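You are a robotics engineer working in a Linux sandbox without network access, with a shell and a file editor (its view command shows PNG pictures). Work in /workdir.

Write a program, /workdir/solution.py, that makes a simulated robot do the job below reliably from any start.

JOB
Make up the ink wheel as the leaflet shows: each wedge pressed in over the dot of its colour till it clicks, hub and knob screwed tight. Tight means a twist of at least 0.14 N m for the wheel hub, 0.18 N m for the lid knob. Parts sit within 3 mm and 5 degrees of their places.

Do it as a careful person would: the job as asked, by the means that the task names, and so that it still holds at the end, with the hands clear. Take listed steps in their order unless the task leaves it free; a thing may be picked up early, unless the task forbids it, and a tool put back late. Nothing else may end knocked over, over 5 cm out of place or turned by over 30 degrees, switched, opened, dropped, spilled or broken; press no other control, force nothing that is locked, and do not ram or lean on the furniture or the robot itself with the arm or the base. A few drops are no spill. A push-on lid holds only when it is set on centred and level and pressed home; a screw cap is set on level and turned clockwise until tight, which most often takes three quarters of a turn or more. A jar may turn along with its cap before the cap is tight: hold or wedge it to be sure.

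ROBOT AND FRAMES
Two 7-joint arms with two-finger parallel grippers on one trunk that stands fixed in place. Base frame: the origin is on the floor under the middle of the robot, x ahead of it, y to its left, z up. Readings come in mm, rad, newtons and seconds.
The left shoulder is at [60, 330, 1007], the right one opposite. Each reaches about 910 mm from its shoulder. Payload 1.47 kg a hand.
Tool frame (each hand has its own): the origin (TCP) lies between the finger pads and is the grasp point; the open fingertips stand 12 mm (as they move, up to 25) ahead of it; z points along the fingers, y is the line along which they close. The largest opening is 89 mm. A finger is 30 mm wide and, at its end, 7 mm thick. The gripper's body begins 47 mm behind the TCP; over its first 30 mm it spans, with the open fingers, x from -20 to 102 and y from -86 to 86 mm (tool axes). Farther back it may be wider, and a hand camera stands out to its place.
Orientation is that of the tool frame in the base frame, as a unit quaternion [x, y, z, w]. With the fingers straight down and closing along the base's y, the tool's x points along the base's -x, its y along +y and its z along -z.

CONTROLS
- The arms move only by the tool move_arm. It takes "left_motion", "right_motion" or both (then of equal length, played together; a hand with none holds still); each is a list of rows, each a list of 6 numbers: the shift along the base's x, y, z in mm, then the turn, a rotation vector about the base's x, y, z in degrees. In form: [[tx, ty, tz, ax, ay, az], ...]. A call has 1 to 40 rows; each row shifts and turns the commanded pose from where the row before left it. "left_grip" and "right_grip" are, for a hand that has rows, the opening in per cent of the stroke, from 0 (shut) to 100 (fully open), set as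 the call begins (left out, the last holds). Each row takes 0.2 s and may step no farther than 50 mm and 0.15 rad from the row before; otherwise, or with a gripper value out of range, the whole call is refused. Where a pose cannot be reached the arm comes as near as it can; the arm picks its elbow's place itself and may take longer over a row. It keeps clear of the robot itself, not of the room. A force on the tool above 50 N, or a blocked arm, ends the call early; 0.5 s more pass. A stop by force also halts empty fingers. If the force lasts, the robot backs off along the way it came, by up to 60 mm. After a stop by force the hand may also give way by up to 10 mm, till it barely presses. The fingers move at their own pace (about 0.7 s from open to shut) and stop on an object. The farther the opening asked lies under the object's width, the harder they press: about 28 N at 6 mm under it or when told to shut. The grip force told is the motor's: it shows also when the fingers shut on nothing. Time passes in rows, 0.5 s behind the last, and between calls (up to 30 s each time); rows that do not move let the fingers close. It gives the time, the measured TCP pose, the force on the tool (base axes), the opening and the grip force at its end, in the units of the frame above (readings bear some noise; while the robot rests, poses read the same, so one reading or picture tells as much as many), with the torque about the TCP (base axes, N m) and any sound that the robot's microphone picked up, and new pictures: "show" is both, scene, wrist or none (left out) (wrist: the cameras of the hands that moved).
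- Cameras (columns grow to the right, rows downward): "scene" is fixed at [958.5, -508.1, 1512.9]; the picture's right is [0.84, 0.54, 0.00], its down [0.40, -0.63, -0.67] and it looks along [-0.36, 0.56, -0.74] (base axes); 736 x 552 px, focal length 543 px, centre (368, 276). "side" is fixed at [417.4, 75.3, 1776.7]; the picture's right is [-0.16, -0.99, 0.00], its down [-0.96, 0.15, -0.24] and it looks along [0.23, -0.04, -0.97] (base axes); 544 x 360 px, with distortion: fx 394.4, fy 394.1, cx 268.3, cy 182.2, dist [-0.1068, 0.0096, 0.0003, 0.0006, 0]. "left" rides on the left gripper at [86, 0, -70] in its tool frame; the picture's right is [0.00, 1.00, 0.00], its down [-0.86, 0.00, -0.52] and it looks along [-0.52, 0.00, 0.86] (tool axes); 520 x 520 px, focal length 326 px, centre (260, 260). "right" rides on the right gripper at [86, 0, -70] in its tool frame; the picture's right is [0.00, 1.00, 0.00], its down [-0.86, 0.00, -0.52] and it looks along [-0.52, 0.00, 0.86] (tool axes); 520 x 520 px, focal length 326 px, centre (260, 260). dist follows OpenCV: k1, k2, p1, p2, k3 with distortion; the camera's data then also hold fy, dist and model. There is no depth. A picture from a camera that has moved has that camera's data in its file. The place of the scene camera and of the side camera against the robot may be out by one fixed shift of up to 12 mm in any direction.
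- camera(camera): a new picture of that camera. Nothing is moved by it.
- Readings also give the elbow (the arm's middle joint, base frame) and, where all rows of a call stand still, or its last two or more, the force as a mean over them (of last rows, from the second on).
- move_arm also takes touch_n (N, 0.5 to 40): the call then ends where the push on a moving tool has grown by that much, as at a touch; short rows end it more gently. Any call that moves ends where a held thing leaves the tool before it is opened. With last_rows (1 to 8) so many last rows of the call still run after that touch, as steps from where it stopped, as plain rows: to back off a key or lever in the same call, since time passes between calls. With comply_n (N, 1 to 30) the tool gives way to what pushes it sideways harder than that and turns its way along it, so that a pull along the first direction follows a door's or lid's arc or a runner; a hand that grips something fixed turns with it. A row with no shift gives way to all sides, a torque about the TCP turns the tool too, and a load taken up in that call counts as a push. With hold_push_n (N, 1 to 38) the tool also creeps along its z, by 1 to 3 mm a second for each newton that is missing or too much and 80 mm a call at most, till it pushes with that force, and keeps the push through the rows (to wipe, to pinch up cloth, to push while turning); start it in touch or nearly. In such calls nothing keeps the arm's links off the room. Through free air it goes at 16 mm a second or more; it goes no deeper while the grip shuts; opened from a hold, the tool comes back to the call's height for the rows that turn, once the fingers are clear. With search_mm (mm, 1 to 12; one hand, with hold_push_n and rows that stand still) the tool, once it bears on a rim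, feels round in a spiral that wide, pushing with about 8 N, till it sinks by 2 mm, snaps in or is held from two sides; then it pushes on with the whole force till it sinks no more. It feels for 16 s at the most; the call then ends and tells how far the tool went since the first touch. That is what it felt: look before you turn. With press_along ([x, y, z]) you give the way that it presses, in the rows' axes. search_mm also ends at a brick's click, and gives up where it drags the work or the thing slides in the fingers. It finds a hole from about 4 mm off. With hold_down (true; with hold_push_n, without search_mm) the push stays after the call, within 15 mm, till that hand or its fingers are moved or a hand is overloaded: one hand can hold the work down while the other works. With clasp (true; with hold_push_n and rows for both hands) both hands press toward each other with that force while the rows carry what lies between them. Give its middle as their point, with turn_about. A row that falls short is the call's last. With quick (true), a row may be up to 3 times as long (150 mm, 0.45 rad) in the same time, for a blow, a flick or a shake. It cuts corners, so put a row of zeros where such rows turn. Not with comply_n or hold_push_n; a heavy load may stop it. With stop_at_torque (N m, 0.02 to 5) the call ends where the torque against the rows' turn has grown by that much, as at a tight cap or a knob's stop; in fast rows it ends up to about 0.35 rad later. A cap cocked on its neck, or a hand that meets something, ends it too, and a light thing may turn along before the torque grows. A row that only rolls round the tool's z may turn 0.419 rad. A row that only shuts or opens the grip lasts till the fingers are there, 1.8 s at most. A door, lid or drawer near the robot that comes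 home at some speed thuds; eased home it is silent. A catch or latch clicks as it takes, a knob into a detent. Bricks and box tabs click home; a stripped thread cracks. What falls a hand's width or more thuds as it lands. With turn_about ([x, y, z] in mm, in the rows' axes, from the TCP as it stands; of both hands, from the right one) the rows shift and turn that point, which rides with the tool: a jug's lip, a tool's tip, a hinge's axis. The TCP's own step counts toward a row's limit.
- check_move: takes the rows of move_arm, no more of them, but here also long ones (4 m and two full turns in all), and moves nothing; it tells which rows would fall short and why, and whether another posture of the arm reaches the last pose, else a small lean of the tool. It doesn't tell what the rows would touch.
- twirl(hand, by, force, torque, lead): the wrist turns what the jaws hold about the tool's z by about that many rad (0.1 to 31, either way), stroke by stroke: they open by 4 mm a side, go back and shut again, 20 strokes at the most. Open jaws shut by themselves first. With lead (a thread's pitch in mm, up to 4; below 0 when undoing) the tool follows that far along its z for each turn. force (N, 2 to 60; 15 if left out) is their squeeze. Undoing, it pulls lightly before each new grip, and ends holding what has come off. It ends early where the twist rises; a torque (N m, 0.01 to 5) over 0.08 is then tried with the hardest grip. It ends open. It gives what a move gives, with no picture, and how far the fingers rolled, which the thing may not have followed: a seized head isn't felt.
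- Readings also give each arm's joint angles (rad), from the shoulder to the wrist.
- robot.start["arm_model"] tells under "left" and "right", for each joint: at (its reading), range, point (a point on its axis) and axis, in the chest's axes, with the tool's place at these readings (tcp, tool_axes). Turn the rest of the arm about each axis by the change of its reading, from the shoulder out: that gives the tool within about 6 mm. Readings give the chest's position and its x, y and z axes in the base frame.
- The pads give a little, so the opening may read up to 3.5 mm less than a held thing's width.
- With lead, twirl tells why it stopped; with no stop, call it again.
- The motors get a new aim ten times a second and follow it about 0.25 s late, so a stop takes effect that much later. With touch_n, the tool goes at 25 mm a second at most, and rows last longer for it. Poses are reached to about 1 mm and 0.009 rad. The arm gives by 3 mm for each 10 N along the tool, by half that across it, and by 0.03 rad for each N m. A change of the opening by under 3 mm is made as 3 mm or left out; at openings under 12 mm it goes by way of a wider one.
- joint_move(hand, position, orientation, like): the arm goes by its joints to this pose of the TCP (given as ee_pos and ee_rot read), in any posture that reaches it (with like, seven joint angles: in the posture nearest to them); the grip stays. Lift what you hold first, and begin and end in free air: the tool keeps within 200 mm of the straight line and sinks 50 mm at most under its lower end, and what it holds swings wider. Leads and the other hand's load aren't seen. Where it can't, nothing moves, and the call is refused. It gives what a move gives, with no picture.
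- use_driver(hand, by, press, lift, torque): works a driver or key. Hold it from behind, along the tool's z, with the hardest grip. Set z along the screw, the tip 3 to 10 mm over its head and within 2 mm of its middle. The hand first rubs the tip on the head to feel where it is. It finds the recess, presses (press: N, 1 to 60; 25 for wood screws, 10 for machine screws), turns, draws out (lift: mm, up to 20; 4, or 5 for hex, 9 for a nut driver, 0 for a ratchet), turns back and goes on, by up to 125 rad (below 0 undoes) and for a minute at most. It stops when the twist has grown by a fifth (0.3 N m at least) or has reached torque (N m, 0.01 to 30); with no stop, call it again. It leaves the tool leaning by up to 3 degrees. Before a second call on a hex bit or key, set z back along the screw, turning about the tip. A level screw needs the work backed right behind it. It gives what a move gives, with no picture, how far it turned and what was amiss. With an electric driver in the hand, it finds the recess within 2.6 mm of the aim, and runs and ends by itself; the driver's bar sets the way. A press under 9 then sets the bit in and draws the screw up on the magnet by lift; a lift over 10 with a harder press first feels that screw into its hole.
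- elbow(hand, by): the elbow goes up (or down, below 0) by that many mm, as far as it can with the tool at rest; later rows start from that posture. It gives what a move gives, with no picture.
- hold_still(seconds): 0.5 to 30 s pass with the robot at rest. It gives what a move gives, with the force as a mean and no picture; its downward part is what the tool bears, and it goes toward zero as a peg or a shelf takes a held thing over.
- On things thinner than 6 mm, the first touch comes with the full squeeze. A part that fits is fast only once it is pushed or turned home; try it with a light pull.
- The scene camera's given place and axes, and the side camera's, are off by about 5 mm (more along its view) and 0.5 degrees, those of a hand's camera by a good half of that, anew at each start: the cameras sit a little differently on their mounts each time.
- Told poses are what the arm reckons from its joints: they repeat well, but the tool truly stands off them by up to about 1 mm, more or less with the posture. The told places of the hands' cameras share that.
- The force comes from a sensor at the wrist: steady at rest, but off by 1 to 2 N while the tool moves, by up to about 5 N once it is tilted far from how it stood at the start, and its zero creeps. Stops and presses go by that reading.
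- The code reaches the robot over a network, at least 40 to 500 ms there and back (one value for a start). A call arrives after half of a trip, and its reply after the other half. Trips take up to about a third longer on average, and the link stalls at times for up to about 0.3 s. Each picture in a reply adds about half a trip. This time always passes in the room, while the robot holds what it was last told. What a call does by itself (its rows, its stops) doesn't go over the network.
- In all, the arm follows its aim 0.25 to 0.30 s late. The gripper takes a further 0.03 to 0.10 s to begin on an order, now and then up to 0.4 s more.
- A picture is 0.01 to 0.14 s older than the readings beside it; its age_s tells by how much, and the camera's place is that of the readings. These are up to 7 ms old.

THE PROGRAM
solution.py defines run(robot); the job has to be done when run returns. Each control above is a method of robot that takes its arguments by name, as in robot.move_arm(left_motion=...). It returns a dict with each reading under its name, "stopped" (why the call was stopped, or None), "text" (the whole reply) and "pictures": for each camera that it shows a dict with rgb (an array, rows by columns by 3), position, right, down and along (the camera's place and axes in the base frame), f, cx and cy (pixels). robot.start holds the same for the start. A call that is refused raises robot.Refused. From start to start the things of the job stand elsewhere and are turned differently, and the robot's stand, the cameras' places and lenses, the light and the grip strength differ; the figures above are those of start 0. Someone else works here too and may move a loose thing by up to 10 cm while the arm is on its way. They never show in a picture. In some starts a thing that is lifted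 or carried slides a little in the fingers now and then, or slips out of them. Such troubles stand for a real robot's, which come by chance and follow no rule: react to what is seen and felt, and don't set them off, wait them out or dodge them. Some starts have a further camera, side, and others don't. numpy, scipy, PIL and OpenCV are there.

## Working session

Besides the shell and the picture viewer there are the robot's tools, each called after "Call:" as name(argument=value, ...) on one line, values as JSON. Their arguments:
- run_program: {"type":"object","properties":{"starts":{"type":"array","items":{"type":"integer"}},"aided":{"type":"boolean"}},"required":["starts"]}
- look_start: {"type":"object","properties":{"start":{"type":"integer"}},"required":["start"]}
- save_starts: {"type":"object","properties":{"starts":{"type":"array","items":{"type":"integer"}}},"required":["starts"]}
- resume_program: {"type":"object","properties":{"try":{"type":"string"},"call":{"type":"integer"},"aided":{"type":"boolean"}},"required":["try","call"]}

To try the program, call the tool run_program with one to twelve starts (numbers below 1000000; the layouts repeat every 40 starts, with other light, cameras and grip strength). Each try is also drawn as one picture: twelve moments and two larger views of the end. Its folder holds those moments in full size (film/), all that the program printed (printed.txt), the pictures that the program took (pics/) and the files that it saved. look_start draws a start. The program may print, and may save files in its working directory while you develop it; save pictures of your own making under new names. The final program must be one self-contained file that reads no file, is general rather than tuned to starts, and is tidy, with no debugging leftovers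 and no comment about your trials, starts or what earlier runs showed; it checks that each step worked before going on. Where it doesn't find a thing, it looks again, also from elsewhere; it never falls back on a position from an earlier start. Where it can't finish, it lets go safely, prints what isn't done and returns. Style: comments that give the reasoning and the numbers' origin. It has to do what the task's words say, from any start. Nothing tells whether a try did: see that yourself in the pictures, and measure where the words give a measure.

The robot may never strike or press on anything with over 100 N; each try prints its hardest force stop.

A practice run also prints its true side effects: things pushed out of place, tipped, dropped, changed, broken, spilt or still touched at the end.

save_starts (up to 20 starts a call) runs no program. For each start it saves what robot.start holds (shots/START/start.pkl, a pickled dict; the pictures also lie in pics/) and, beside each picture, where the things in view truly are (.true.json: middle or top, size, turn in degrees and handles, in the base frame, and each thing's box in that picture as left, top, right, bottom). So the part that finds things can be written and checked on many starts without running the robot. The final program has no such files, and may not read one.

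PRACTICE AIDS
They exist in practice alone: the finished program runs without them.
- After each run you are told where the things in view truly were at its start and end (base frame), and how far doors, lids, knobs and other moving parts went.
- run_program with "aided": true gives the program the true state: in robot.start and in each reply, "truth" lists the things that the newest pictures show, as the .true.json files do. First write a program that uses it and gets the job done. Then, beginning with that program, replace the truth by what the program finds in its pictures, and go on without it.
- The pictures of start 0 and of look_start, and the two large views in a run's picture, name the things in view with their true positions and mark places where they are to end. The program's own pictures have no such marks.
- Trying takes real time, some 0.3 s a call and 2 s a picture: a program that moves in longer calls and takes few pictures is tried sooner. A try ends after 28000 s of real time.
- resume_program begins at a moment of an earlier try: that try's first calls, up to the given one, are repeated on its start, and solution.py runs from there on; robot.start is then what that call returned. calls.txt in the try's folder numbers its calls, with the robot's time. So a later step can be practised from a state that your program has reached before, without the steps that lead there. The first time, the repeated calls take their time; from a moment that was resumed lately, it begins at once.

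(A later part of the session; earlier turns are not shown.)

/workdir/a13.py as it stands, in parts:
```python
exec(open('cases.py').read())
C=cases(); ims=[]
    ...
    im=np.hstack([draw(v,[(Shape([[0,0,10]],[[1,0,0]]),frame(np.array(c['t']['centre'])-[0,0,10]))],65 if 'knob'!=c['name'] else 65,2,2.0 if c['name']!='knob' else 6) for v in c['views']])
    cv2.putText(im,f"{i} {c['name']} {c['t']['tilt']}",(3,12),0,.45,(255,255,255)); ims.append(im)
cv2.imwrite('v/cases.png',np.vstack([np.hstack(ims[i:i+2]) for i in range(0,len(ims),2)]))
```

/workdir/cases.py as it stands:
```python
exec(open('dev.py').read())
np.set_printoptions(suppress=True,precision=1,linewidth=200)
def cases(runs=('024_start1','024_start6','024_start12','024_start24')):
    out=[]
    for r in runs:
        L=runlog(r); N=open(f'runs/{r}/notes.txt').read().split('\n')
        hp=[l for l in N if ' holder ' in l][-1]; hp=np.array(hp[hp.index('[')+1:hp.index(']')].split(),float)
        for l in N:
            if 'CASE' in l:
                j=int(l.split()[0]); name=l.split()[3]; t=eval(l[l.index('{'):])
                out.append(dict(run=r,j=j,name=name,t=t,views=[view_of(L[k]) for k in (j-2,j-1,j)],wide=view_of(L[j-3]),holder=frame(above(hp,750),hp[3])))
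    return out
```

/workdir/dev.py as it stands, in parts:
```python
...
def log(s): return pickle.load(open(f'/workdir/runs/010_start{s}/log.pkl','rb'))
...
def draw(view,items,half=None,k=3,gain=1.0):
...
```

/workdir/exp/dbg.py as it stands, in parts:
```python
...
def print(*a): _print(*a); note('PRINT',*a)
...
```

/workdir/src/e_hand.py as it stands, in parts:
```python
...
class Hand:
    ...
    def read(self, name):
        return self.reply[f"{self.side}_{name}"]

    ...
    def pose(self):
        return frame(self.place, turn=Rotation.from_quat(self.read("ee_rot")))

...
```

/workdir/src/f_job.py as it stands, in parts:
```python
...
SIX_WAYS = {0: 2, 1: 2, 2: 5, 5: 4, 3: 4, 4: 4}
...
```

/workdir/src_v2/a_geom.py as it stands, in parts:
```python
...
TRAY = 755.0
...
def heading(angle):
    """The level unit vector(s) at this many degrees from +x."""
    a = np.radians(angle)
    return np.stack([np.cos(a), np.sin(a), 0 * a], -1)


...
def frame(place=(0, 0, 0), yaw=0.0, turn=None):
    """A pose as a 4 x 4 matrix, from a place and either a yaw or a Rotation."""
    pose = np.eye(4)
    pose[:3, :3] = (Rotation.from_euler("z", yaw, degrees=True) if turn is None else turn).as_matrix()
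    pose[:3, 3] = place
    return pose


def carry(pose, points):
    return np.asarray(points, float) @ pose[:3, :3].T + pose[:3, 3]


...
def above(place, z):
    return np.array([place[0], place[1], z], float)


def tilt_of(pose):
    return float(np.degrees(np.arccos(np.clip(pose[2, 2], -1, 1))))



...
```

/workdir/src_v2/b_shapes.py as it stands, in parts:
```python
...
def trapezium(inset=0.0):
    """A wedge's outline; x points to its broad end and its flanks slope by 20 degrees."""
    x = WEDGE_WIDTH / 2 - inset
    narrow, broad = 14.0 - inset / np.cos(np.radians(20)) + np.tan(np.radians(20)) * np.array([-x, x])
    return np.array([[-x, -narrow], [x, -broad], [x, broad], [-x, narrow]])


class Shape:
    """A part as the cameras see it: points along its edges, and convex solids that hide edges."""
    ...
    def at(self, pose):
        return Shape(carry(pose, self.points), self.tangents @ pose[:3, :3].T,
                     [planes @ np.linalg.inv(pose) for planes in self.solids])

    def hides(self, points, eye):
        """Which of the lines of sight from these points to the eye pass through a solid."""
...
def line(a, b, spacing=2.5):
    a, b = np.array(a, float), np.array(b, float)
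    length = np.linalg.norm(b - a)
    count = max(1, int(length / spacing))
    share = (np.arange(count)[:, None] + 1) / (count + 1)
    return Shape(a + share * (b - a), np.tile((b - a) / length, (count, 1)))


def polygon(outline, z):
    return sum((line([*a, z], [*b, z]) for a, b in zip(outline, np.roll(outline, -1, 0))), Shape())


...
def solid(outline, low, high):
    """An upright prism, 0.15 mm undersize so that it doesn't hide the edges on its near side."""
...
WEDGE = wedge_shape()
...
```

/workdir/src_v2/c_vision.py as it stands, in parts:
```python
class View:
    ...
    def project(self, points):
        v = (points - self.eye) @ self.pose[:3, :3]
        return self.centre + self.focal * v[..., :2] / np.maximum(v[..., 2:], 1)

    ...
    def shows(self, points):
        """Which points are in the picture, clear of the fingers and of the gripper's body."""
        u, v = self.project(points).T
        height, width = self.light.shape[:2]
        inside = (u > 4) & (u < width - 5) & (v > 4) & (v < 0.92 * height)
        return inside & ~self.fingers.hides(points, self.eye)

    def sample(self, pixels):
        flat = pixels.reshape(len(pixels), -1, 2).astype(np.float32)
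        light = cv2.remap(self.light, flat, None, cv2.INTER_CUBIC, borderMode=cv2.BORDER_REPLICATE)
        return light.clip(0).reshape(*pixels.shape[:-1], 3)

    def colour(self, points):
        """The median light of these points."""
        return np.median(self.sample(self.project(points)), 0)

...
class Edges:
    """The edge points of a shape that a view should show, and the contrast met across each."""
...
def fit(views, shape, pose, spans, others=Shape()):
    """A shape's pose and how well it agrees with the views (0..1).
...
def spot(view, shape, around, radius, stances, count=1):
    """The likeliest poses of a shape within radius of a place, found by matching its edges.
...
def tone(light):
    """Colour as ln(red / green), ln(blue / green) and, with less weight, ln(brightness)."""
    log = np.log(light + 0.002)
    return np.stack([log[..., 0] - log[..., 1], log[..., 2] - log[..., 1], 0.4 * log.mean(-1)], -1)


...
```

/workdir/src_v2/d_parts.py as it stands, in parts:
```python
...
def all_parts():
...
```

View /workdir/v/cases.png

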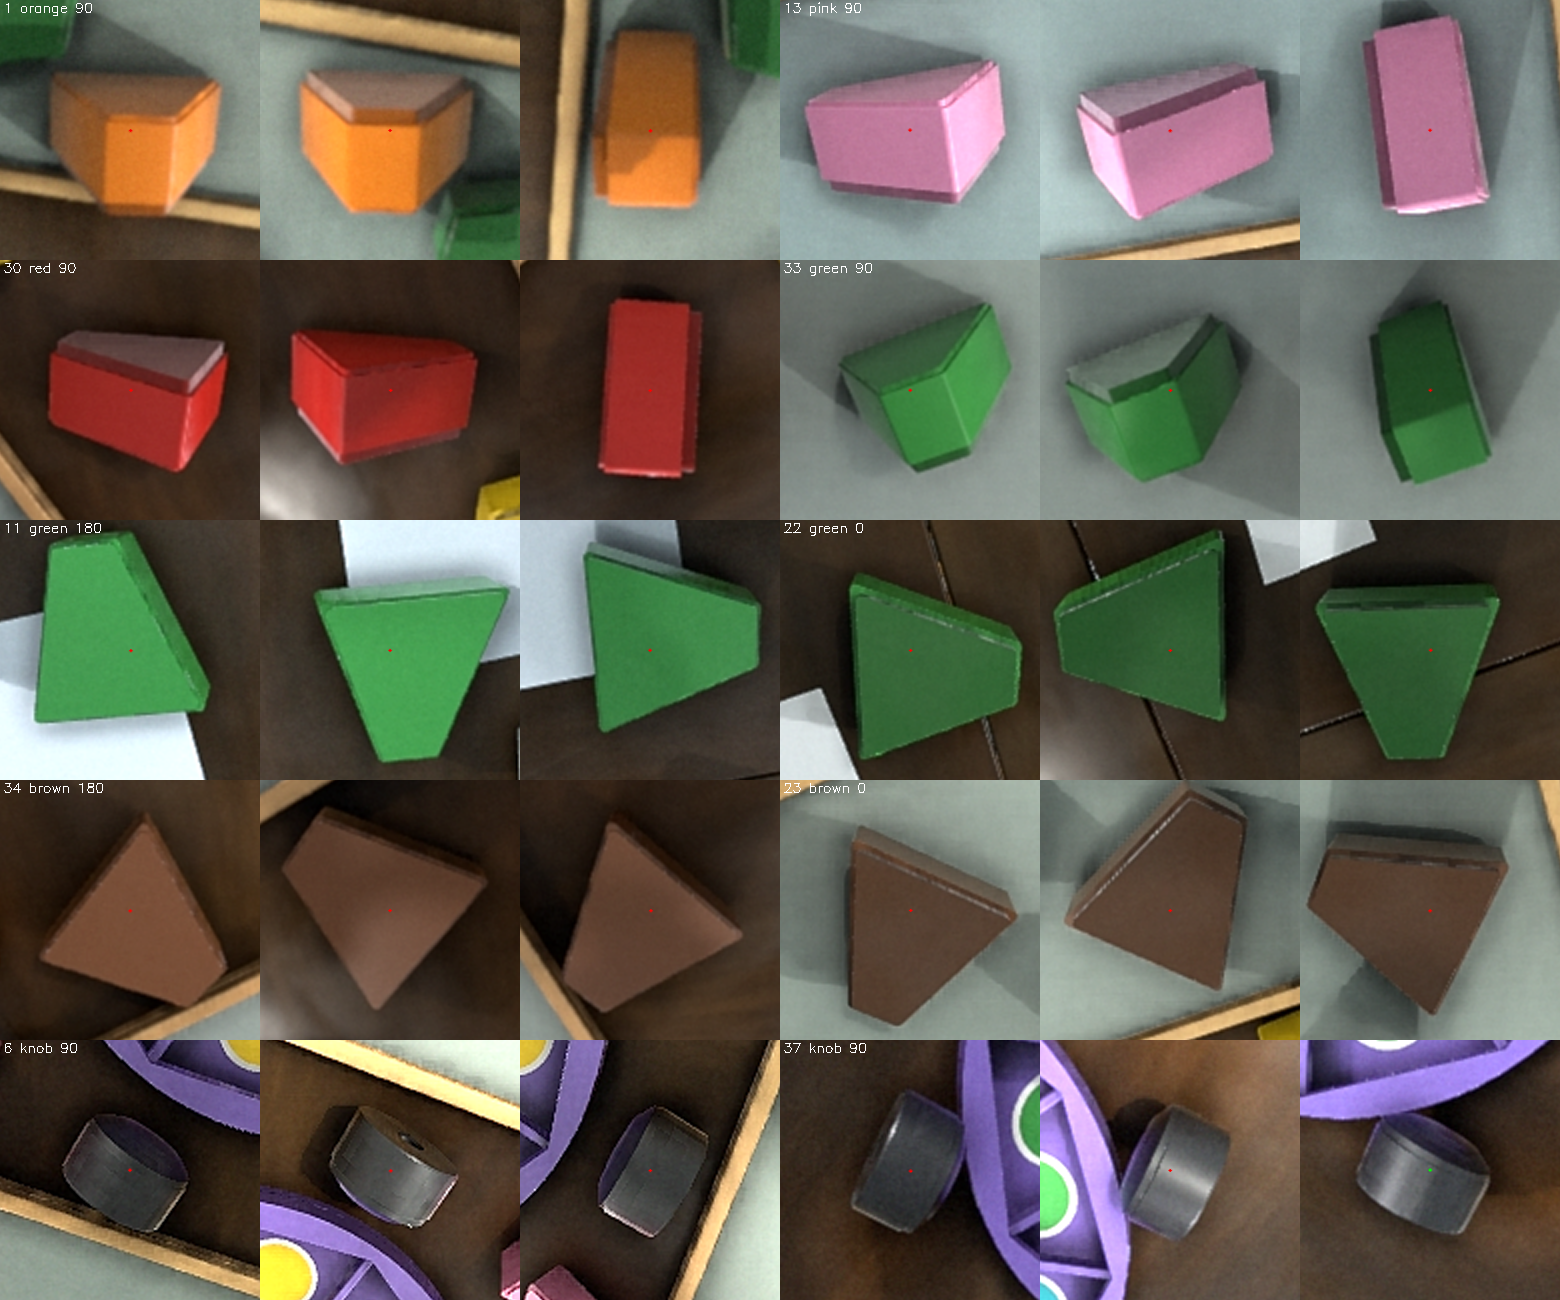

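```bash
cd /workdir; cat > a14.py <<'EOF'
exec(open('cases.py').read())
import time
C=cases()
P=all_parts()
body=trapezium(0.15)
W2=WEDGE+sum((line([*c,0.4],[*c,16.8]) for c in body),Shape())
def cover(part,shape,face,view,pose):
    pts=carry(pose,face); pts=pts[~shape.at(pose).hides(pts,view.eye)]
    near=np.linalg.norm(tone(view.sample(view.project(pts)))-part.colour,axis=1)<0.65
    return float(np.mean(near&view.shows(pts)))
FACE=(polygon(trapezium(3),19.6)+polygon(trapezium(8),19.6)+polygon(trapezium(3),0)+polygon(trapezium(8),0)+polygon(trapezium(),4)+polygon(trapezium(),13)).points
def rests(part):
    R=[Rotation.identity(),Rotation.from_euler('x',180,degrees=True)]
    R+=[Rotation.from_rotvec(90*heading(a),degrees=True) for a in (90,-90,20,160)]
    R+=[Rotation.from_rotvec(t*heading(a),degrees=True) for t,n in ((20,6),(40,10),(62,10),(120,8),(155,6)) for a in np.arange(n)*360/n]
    return R
def tumbled(part,shape,views,around,others):
    mid=frame([0,0,-part.top/2]); out=[]
    sh=shape.at(mid)
    for R in rests(part):
        low=-R.apply(sh.points)[:,2].min()
        st=[frame(turn=Rotation.from_euler('z',y,degrees=True)*R) for y in range(0,360,10)]
        p=spot(views[0],sh,above(around,TRAY+low+2),14,st)[0]
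        # along the line of sight
        ray=p[:3,3]-views[0].eye; F=frame(p[:3,3],turn=Rotation.align_vectors([ray],[[0,0,1]])[0])
        loc=np.linalg.inv(F)@p
        F,a=fit(views,sh.at(loc),F,{2:16,0:2,1:2},others)
        p,a=fit(views,sh,F@loc,{3:8,4:8,5:8,0:2,1:2,2:2},others)
        p=p@mid
        out.append((a*min(cover(part,shape,FACE,v,p) for v in views),a,p))
    return sorted(out,key=lambda o:-o[0])
ims=[]
for i,c in enumerate(C):
    if c['name'] in ('hub','knob'): continue
    name={0:'teal',19:'teal',29:'teal',24:'blue',31:'orange'}.get(i,c['name']); part=P[name]
    t0=time.time(); out=tumbled(part,W2,c['views'][:2],np.array(c['t']['centre'])+[4,-3,0],Shape())
    p=out[0][2]; alt=next(o for o in out if o[2][:3,2]@p[:3,2]<0.8)
    print(i,name,c['t']['tilt'],'found %.0f'%tilt_of(p),'score %.2f agr %.2f'%out[0][:2],'alt %.2f tilt %.0f dot %.1f'%(alt[0],tilt_of(alt[2]),alt[2][:3,2]@p[:3,2]),carry(p,[0,0,10])-c['t']['centre'],'%.1fs'%(time.time()-t0))
    im=np.hstack([draw(v,[(W2,p)],75,1,2.0) for v in c['views'][1:]])
    cv2.putText(im,f"{i} {c['name']} {c['t']['tilt']}",(3,12),0,.45,(255,255,255)); ims.append(im)
while len(ims)%5: ims.append(0*ims[0])
cv2.imwrite('v/cases.png',np.vstack([np.hstack(ims[i:i+5]) for i in range(0,len(ims),5)]))
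EOF
python3 a14.py
```

```text
0 teal 0 found 180 score 0.40 agr 0.57 alt 0.30 tilt 10 dot -1.0 [-5.5 -5.3 -3.1] 6.4s
1 orange 90 found 90 score 0.12 agr 0.44 alt 0.06 tilt 130 dot -0.6 [-1.2  0.8  6.8] 6.5s
2 red 0 found 176 score 0.32 agr 0.62 alt 0.28 tilt 9 dot -1.0 [-0.4  0.4 -1.8] 5.7s
3 blue 90 found 92 score 0.29 agr 0.44 alt 0.08 tilt 17 dot -0.3 [1.2 4.8 3.1] 5.7s
4 teal 16 found 162 score 0.57 agr 0.64 alt 0.56 tilt 18 dot -1.0 [ 1.8  7.  -1.6] 6.0s
5 pink 163 found 166 score 0.53 agr 0.54 alt 0.53 tilt 16 dot -1.0 [-2.6 -1.8 -0.9] 6.0s
8 yellow 0 found 4 score 0.33 agr 0.53 alt 0.31 tilt 176 dot -1.0 [ 1.9 -2.6  0.2] 5.9s
9 orange 0 found 179 score 0.35 agr 0.63 alt 0.31 tilt 10 dot -1.0 [-7.6  2.  -2.7] 6.5s
10 red 10 found 169 score 0.46 agr 0.71 alt 0.40 tilt 17 dot -1.0 [ 1.1  0.6 -1.4] 6.6s
11 green 180 found 179 score 0.27 agr 0.71 alt 0.20 tilt 0 dot -1.0 [ 2.9 -6.  -1.5] 7.9s
12 brown 28 found 29 score 0.49 agr 0.56 alt 0.48 tilt 152 dot -1.0 [-0.5  6.3 -3.7] 8.0s
13 pink 90 found 147 score 0.17 agr 0.28 alt 0.16 tilt 121 dot 0.2 [0.  2.3 4.2] 6.4s
14 purple 8 found 172 score 0.61 agr 0.63 alt 0.50 tilt 10 dot -1.0 [ 0.2 -6.9 -3.3] 7.3s
17 yellow 0 found 1 score 0.48 agr 0.65 alt 0.48 tilt 178 dot -1.0 [ 3.4 -1.  -0.8] 6.2s
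18 orange 0 found 177 score 0.48 agr 0.69 alt 0.42 tilt 4 dot -1.0 [-5.7  4.6 -1.9] 5.9s
19 teal 0 found 0 score 0.41 agr 0.59 alt 0.40 tilt 179 dot -1.0 [-4.2 -4.2 -0.7] 6.6s
20 blue 0 found 176 score 0.65 agr 0.75 alt 0.45 tilt 1 dot -1.0 [-3.8  6.7 -2.4] 6.6s
21 teal 0 found 1 score 0.00 agr 0.55 alt 0.00 tilt 180 dot -1.0 [-6.6  4.8 -1.7] 6.7s
22 green 0 found 179 score 0.49 agr 0.63 alt 0.47 tilt 1 dot -1.0 [-5.1  6.5 -3.4] 6.1s
23 brown 0 found 1 score 0.57 agr 0.63 alt 0.47 tilt 173 dot -1.0 [ 4.4  6.5 -1.1] 6.0s
24 blue 37 found 38 score 0.52 agr 0.60 alt 0.50 tilt 145 dot -1.0 [-4.9  1.5  3.4] 5.8s
25 purple 90 found 109 score 0.24 agr 0.49 alt 0.21 tilt 99 dot 0.0 [ 6.7  0.4 -3.4] 6.0s
28 yellow 0 found 179 score 0.51 agr 0.69 alt 0.37 tilt 6 dot -1.0 [-4.2 -2.2 -2.9] 6.2s
29 teal 0 found 179 score 0.42 agr 0.64 alt 0.38 tilt 2 dot -1.0 [-4.6 -5.9 -2.5] 5.9s
30 red 90 found 159 score 0.13 agr 0.30 alt 0.12 tilt 44 dot -0.9 [ 0.4 -0.7 -3.8] 5.9s
31 orange 180 found 180 score 0.28 agr 0.67 alt 0.25 tilt 1 dot -1.0 [-7.6 -2.1 -0.9] 6.0s
32 teal 19 found 153 score 0.41 agr 0.59 alt 0.40 tilt 21 dot -1.0 [-5.8 -5.2  0.5] 6.2s
33 green 90 found 90 score 0.19 agr 0.47 alt 0.10 tilt 35 dot -0.2 [-4.1 -0.4  5.7] 5.9s
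34 brown 180 found 0 score 0.41 agr 0.57 alt 0.40 tilt 179 dot -1.0 [-3.3  6.1  1. ] 6.1s
35 pink 119 found 62 score 0.46 agr 0.46 alt 0.45 tilt 120 dot -1.0 [ 0.5  2.6 -3.7] 7.4s
36 purple 30 found 31 score 0.41 agr 0.59 alt 0.39 tilt 153 dot -1.0 [ 3.9 -3.9  2.6] 6.2s
```

```bash
cd /workdir; cat > a15.py <<'EOF'
exec(open('cases.py').read())
C=cases(); P=all_parts()
from scipy.optimize import minimize
def mk(a,z0,z1,b,z2):
    body,cap=trapezium(a),trapezium(b)
    return (polygon(cap,z2)+polygon(body,z1)+polygon(body,z0)+sum((line([*c,z0],[*c,z1]) for c in body),Shape())+solid(body,z0,z1)+solid(cap,z1-1,z2))
ims=[]
S=mk(0.1,1.0,17,1.2,20)
for i in (1,13,30,33,3):
    c=C[i]; V=c['views']; best=None
    sh=S.at(frame([0,0,-10]))
    for a in (90,-90,20,160,-20,-160):
        R=Rotation.from_rotvec(90*heading(a),degrees=True)
        low=-R.apply(sh.points)[:,2].min()
        st=[frame(turn=Rotation.from_euler('z',y,degrees=True)*R) for y in range(0,360,6)]
        for v in V:
            p=spot(v,sh,above(c['t']['centre'],(750 if i in(30,3) else 755)+low),14,st)[0]
            p,ag=fit(V,sh,p,{0:2,1:2,2:2,3:3,4:3,5:3})
            if best is None or ag>best[0]: best=(ag,p@frame([0,0,-10]))
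    p=best[1]; print(i,best[0],tilt_of(p),p[2])
    ims.append(np.hstack([draw(v,[(S,p)],60,4,2.0) for v in V]))
    c['pose']=p
cv2.imwrite('v/cases.png',np.vstack(ims[:4]))
EOF
python3 a15.py
```

```text
1 0.547074650582072 90.01321148333633 [ -1.   -0.   -0.  773.8]
13 0.5355810520740656 90.0913620087194 [  0.3   0.9  -0.  767.5]
30 0.5639934598496466 89.72241520405106 [  0.3  -0.9   0.  763. ]
33 0.5599848981120904 90.27274687467177 [ -1.    0.   -0.  773.8]
3 0.4259409072043384 91.36001694585795 [ -1.   -0.   -0.  769.5]
```

View /workdir/v/cases.png

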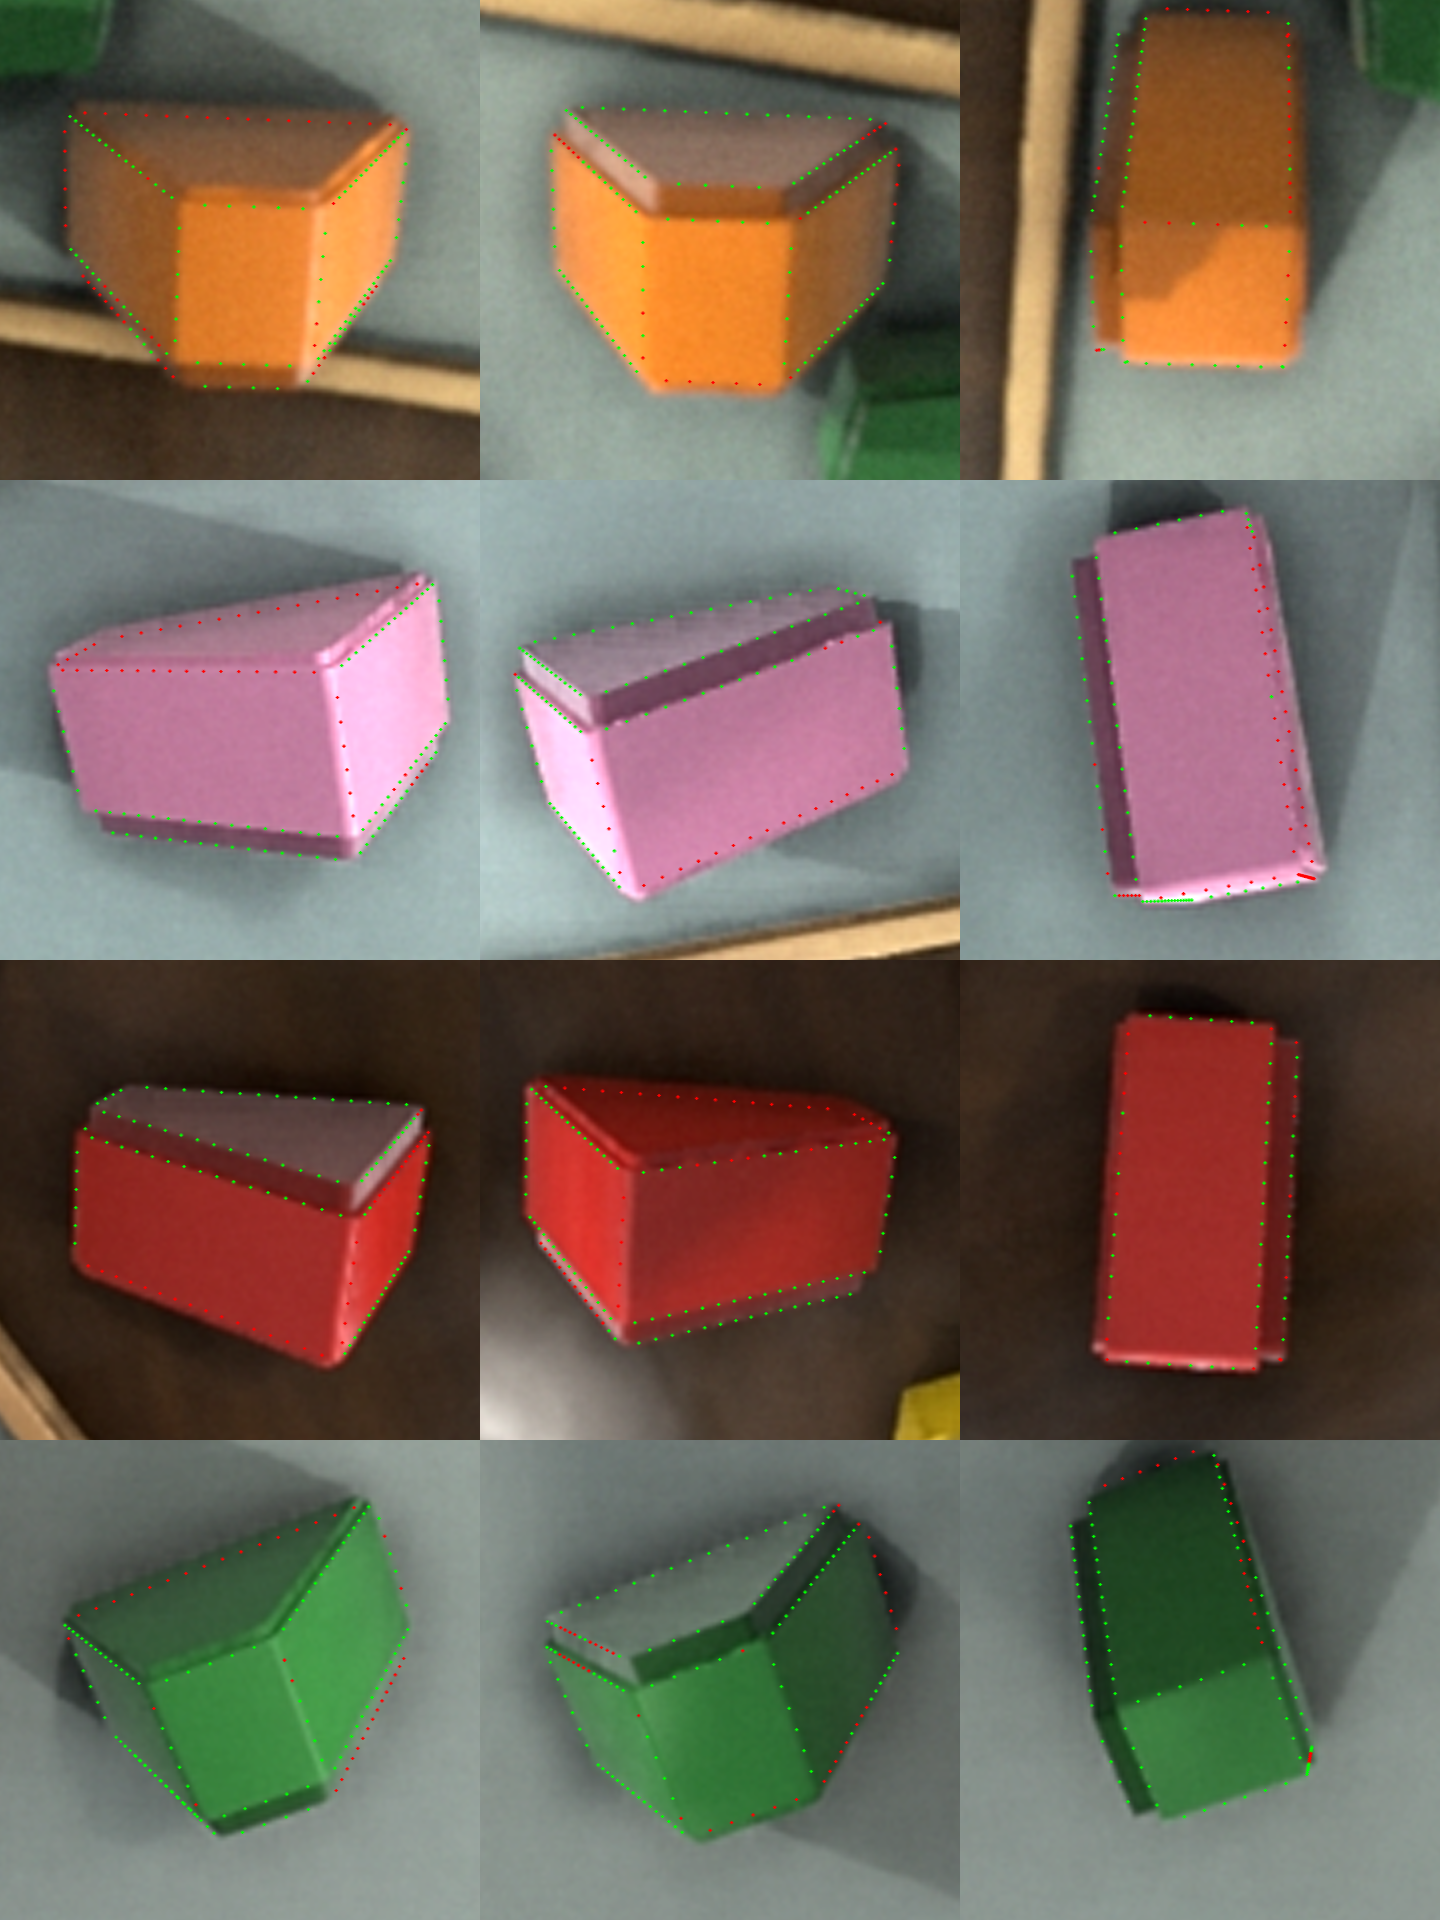

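```bash
cd /workdir; cat > a14.py <<'EOF'
exec(open('cases.py').read())
import time
C=cases()
P=all_parts()
def mk(a,z0,z1,b,z2,f):
    body,cap,foot=trapezium(a),trapezium(b),trapezium(f)
    return (polygon(cap,z2)+polygon(body,z1)+polygon(foot,z0)+sum((line([*c,1],[*c,z1]) for c in trapezium(0.25)),Shape())+solid(foot,z0,z1)+solid(cap,z1-1,z2))
W2=mk(0.1,0.4,17,1.1,20,0.35)
def cover(part,shape,face,view,pose):
    pts=carry(pose,face); pts=pts[~shape.at(pose).hides(pts,view.eye)]
    near=np.linalg.norm(tone(view.sample(view.project(pts)))-part.colour,axis=1)<0.9
    return float(np.mean(near&view.shows(pts)))
FACE=(polygon(trapezium(3),20)+polygon(trapezium(8),20)+polygon(trapezium(3),0)+polygon(trapezium(8),0)+polygon(trapezium(),9)).points
def rests(part):
    R=[Rotation.identity()]
    R+=[Rotation.from_rotvec(90*heading(a),degrees=True) for a in (90,-90,-20,-160)]
    R+=[Rotation.from_rotvec(t*heading(a),degrees=True) for t,n in ((18,6),(36,10),(54,12),(72,14)) for a in np.arange(n)*360/n]
    return R
def band(views,shape,pose):
    out=[]
    for z,zb in ((18.6,14.5),(1.4,5.5)):
        d=[]
        for v in views:
            a,b=carry(pose,polygon(trapezium(1.0 if z>10 else 0),z).points),None
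            o=trapezium(0.0); 
            for k in range(4):
                s=np.linspace(.2,.8,7)[:,None]; e=o[k]+s*(o[(k+1)%4]-o[k]); n=(o[(k+1)%4]-o[k])[::-1]*[1,-1]; n/=np.linalg.norm(n)
                N=pose[:3,:3]@np.r_[n,0]; A=carry(pose,np.c_[e-1.1*n,np.full(7,z)]); B=carry(pose,np.c_[e,np.full(7,zb)])
                ray=v.eye-A.mean(0); cs=N@ray/np.linalg.norm(ray)
                if cs>0.45 and v.shows(A).all(): d.append((cs**2,np.log(v.colour(B).sum()/v.colour(A).sum())))
        out.append(np.average([x[1] for x in d],weights=[x[0] for x in d]) if d else np.nan)
    return np.array(out)
def count(views,shape,pose): return sum(len(Edges(v,shape,pose,1).points) for v in views)
def tumbled(part,shape,views,around,others):
    mid=frame([0,0,-part.top/2]); out=[]
    sh=shape.at(mid)
    for R in rests(part):
        low=-R.apply(sh.points)[:,2].min()
        st=[frame(turn=Rotation.from_euler('z',y,degrees=True)*R) for y in range(0,360,8)]
        p=spot(views[0],sh,above(around,TRAY+low),14,st)[0]
        ray=p[:3,3]-views[0].eye; F=frame(p[:3,3],turn=Rotation.align_vectors([ray],[[0,0,1]])[0])
        loc=np.linalg.inv(F)@p
        F,a=fit(views,sh.at(loc),F,{2:16,0:2,1:2},others)
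        p,a=fit(views,sh,F@loc,{3:8,4:8,5:8,0:2,1:2,2:2},others)
        p=p@mid
        out.append((a*np.mean([cover(part,shape,FACE,v,p) for v in views]),a,p))
    return sorted(out,key=lambda o:-o[0])
ims=[]
for i,c in enumerate(C):
    if c['name'] in ('hub','knob'): continue
    name={0:'teal',19:'teal',29:'teal',24:'blue',31:'orange',21:'green'}.get(i,c['name']); part=P[name]; V=c['views']
    t0=time.time(); out=tumbled(part,W2,V[::-1],np.array(c['t']['centre'])+[4,-3,0],Shape())
    p=out[0][2]
    res=[]
    for q in (p,p@frame([0,0,19],turn=Rotation.from_euler('x',180,degrees=True))):
        q,a=fit(V,W2,q,{2:2,0:1,1:1,3:3,4:3,5:2}); res.append((q,a,count(V,W2,q)))
    res.sort(key=lambda r:abs(tilt_of(r[0])-c['t']['tilt']))
    print(i,name,c['t']['tilt'],'score %.2f'%out[0][0],' | '.join('%3.0f agr %.2f sum %3.0f band %s'%(tilt_of(q),a,a*n,band(V,W2,q)) for q,a,n in res),'%.1fs'%(time.time()-t0))
    im=np.hstack([draw(v,[(W2,p)],75,1,2.0) for v in c['views'][1:]])
    cv2.putText(im,f"{i} {c['name']} {c['t']['tilt']}",(3,12),0,.45,(255,255,255)); ims.append(im)
while len(ims)%5: ims.append(0*ims[0])
cv2.imwrite('v/cases.png',np.vstack([np.hstack(ims[i:i+5]) for i in range(0,len(ims),5)]))
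EOF
python3 a14.py
```

```text
0 teal 0 score 0.47   1 agr 0.49 sum 182 band [nan nan] | 177 agr 0.48 sum 124 band [nan nan] 9.6s
1 orange 90 score 0.18  90 agr 0.36 sum 151 band [0.3 0.9] |  91 agr 0.41 sum 164 band [0.8 0.1] 8.4s
2 red 0 score 0.41   2 agr 0.58 sum 256 band [nan nan] | 176 agr 0.53 sum 164 band [nan nan] 8.5s
3 blue 90 score 0.25  90 agr 0.53 sum 192 band [1.2 0. ] |  91 agr 0.37 sum 123 band [0.4 1.1] 8.3s
4 teal 16 score 0.54  18 agr 0.58 sum 217 band [nan nan] | 160 agr 0.65 sum 175 band [nan nan] 8.8s
5 pink 163 score 0.47 162 agr 0.63 sum 183 band [nan nan] |  17 agr 0.46 sum 175 band [nan nan] 8.7s
8 yellow 0 score 0.44   2 agr 0.56 sum 220 band [nan nan] | 174 agr 0.59 sum 169 band [nan nan] 8.5s
9 orange 0 score 0.47   3 agr 0.60 sum 235 band [nan nan] | 175 agr 0.67 sum 186 band [nan nan] 8.5s
10 red 10 score 0.51  12 agr 0.59 sum 244 band [nan nan] | 167 agr 0.64 sum 191 band [nan nan] 8.0s
11 green 180 score 0.53 178 agr 0.65 sum 186 band [nan nan] |   1 agr 0.56 sum 228 band [nan nan] 8.5s
12 brown 28 score 0.58  29 agr 0.57 sum 200 band [ 0.2 -0. ] | 152 agr 0.48 sum 129 band [-0.   0.3] 9.9s
13 pink 90 score 0.56  90 agr 0.57 sum 219 band [ 1.2 -0. ] |  90 agr 0.49 sum 192 band [-0.   1.2] 9.3s
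14 purple 8 score 0.53   8 agr 0.54 sum 217 band [nan nan] | 172 agr 0.50 sum 132 band [nan nan] 8.1s
17 yellow 0 score 0.58   2 agr 0.60 sum 252 band [nan nan] | 177 agr 0.62 sum 171 band [nan nan] 9.0s
18 orange 0 score 0.46   2 agr 0.55 sum 204 band [nan nan] | 176 agr 0.58 sum 147 band [nan nan] 9.9s
19 teal 0 score 0.52   3 agr 0.55 sum 216 band [nan nan] | 177 agr 0.55 sum 143 band [nan nan] 8.9s
20 blue 0 score 0.57   1 agr 0.55 sum 205 band [nan nan] | 176 agr 0.56 sum 162 band [nan nan] 8.7s
21 green 0 score 0.55   1 agr 0.51 sum 190 band [nan nan] | 178 agr 0.53 sum 145 band [nan nan] 8.8s
22 green 0 score 0.54   3 agr 0.53 sum 207 band [nan nan] | 175 agr 0.56 sum 165 band [nan nan] 8.5s
23 brown 0 score 0.55   1 agr 0.54 sum 216 band [nan nan] | 177 agr 0.55 sum 153 band [nan nan] 8.3s
24 blue 37 score 0.67  38 agr 0.67 sum 253 band [0.3 0.1] | 141 agr 0.62 sum 198 band [0.1 0.4] 8.5s
25 purple 90 score 0.36  90 agr 0.42 sum 122 band [0.2 1.1] |  91 agr 0.57 sum 164 band [ 1. -0.] 8.6s
28 yellow 0 score 0.48   1 agr 0.61 sum 241 band [nan nan] | 178 agr 0.64 sum 161 band [nan nan] 7.9s
29 teal 0 score 0.55   1 agr 0.54 sum 201 band [nan nan] | 177 agr 0.60 sum 165 band [nan nan] 8.1s
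30 red 90 score 0.35  90 agr 0.52 sum 174 band [1.  0.1] |  91 agr 0.44 sum 148 band [ 2.1 -0. ] 8.0s
31 orange 180 score 0.52 178 agr 0.67 sum 183 band [nan nan] |   2 agr 0.54 sum 205 band [nan nan] 7.9s
32 teal 19 score 0.49  21 agr 0.58 sum 231 band [nan nan] | 159 agr 0.53 sum 166 band [nan nan] 8.1s
33 green 90 score 0.32  90 agr 0.34 sum 140 band [0.1 1. ] |  90 agr 0.49 sum 200 band [ 1. -0.] 8.1s
34 brown 180 score 0.51 178 agr 0.60 sum 159 band [nan nan] |   2 agr 0.50 sum 217 band [nan nan] 8.6s
35 pink 119 score 0.53 120 agr 0.65 sum 246 band [0.9 0.1] |  61 agr 0.53 sum 208 band [0.1 0.8] 8.4s
36 purple 30 score 0.54  32 agr 0.59 sum 244 band [0.5 0. ] | 148 agr 0.56 sum 187 band [0.3 0.4] 7.8s
```

```bash
cd /workdir; cat > a16.py <<'EOF'
exec(open('cases.py').read())
C=cases(); P=all_parts()
def mk(a,z0,z1,b,z2,f,vert=True):
    body,cap,foot=trapezium(a),trapezium(b),trapezium(f)
    return (polygon(cap,z2)+polygon(body,z1)+polygon(foot,z0)+sum((line([*c,1],[*c,z1]) for c in trapezium(0.25) if vert),Shape())+solid(foot,z0,z1)+solid(cap,z1-1,z2))
models={'old':WEDGE,'oldv':mk(.15,.4,16.8,.6,19.5,.15),'new':mk(0.1,0.4,17,1.1,20,0.35),'n2':mk(0.1,0.4,17,.8,20,0.15),'n3':mk(0.0,0.5,17,.9,20,0.0),'n4':mk(0.1,0.0,17,.9,19.8,0.5)}
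res={k:[] for k in models}
for i,c in enumerate(C):
    if c['name'] in ('hub','knob') or c['t']['tilt']!=0: continue
    name={0:'teal',19:'teal',29:'teal',24:'blue',31:'orange',21:'green'}.get(i,c['name']); part=P[name]; V=c['views']
    z=c['t']['centre'][2]-10
    p=spot(V[0],WEDGE,above(c['t']['centre'],z),14,part.upright)[0]
    for k,m in models.items():
        q,a=fit(V[:2],m,p,SIX_WAYS); q3,a3=fit(V,m,p,SIX_WAYS)
        res[k].append((tilt_of(q),q[2,3]-z,a,tilt_of(q3),q3[2,3]-z,a3))
np.set_printoptions(precision=2)
for k,r in res.items(): r=np.array(r); print(k,r.mean(0),np.abs(r).max(0))
EOF
python3 a16.py
```

```text
old [ 1.75 -0.74  0.58  1.42 -0.69  0.59] [4.44 1.7  0.67 5.34 1.59 0.65]
oldv [ 1.86 -0.65  0.58  1.59 -0.62  0.57] [4.38 1.76 0.67 7.02 1.64 0.66]
new [ 1.81 -0.24  0.58  1.94 -0.21  0.55] [5.12 0.99 0.62 3.14 1.   0.61]
n2 [ 1.33 -0.84  0.6   1.1  -0.68  0.59] [3.34 1.7  0.67 2.59 1.45 0.66]
n3 [ 1.08 -0.71  0.62  0.78 -0.61  0.64] [1.86 1.64 0.71 1.18 1.32 0.74]
n4 [ 1.94 -0.48  0.59  2.17 -0.41  0.56] [4.41 1.54 0.63 2.74 1.4  0.6 ]
```

```bash
cd /workdir; cat > a17.py <<'EOF'
exec(open('cases.py').read())
C=cases(); P=all_parts()
def mk(a,z0,z1,b,z2,f):
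    body,cap,foot=trapezium(a),trapezium(b),trapezium(f)
    return (polygon(cap,z2)+polygon(body,z1)+polygon(foot,z0)+sum((line([*c,1],[*c,z1]) for c in trapezium(0.15)),Shape())+solid(trapezium(max(a,f)),z0,z1)+solid(cap,z1-1,z2))
x=np.array([0,.5,17,.9,20,0.]); S=mk(*x); D=[]
for i,c in enumerate(C):
    if c['name'] in ('hub','knob'): continue
    V=c['views']
    if c['t']['tilt']==0:
        z=c['t']['centre'][2]-10
        p=spot(V[0],WEDGE,above(c['t']['centre'],z),14,P['red'].upright)[0]
        p,_=fit(V,S,p,SIX_WAYS); D.append((V,p,0,z))
    elif i in (1,13,30,33,3):
        best=None; sh=S.at(frame([0,0,-10]))
        for a in (90,-90,-20,-160):
            R=Rotation.from_rotvec(90*heading(a),degrees=True); low=-R.apply(sh.points)[:,2].min()
            st=[frame(turn=Rotation.from_euler('z',y,degrees=True)*R) for y in range(0,360,6)]
            for v in V:
                p=spot(v,sh,above(c['t']['centre'],(750 if i in(30,3) else 755)+low),14,st)[0]
                p,ag=fit(V,sh,p,{0:2,1:2,2:2,3:3,4:3,5:3})
                if best is None or ag>best[0]: best=(ag,p@frame([0,0,-10]))
        D.append((V,best[1],90,None))
def ev(x):
    S=mk(*x); r=[]
    for V,p,t,z in D:
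        q,a=fit(V,S,p,{k:1.5 for k in range(6)}); r.append((abs(tilt_of(q)-t),0 if z is None else q[2,3]-z,a,t))
    r=np.array(r); f=r[:,3]==0
    return r[f,2].mean()+.5*r[~f,2].mean(),r[f,:3].mean(0),r[~f,:3].mean(0)
np.set_printoptions(precision=3)
best=ev(x); print(x,best)
for it in range(2):
    for k,st in enumerate((.15,.3,.3,.15,.3,.15)):
        for s in (1,-1):
            while True:
                y=x.copy(); y[k]+=s*st; e=ev(y)
                if e[0]>best[0]+.002: x,best=y,e; print(x,best)
                else: break
EOF
time python3 a17.py
```

```text
[ 0.   0.5 17.   0.9 20.   0. ] (np.float64(0.8838529312050193), array([ 0.722, -0.647,  0.616]), array([0.154, 0.   , 0.536]))
[ 0.   0.8 17.   0.9 20.   0. ] (np.float64(0.8864676062973023), array([ 0.761, -0.693,  0.615]), array([0.158, 0.   , 0.544]))
real	0m27.189s
user	0m31.282s
sys	0m0.400s
```

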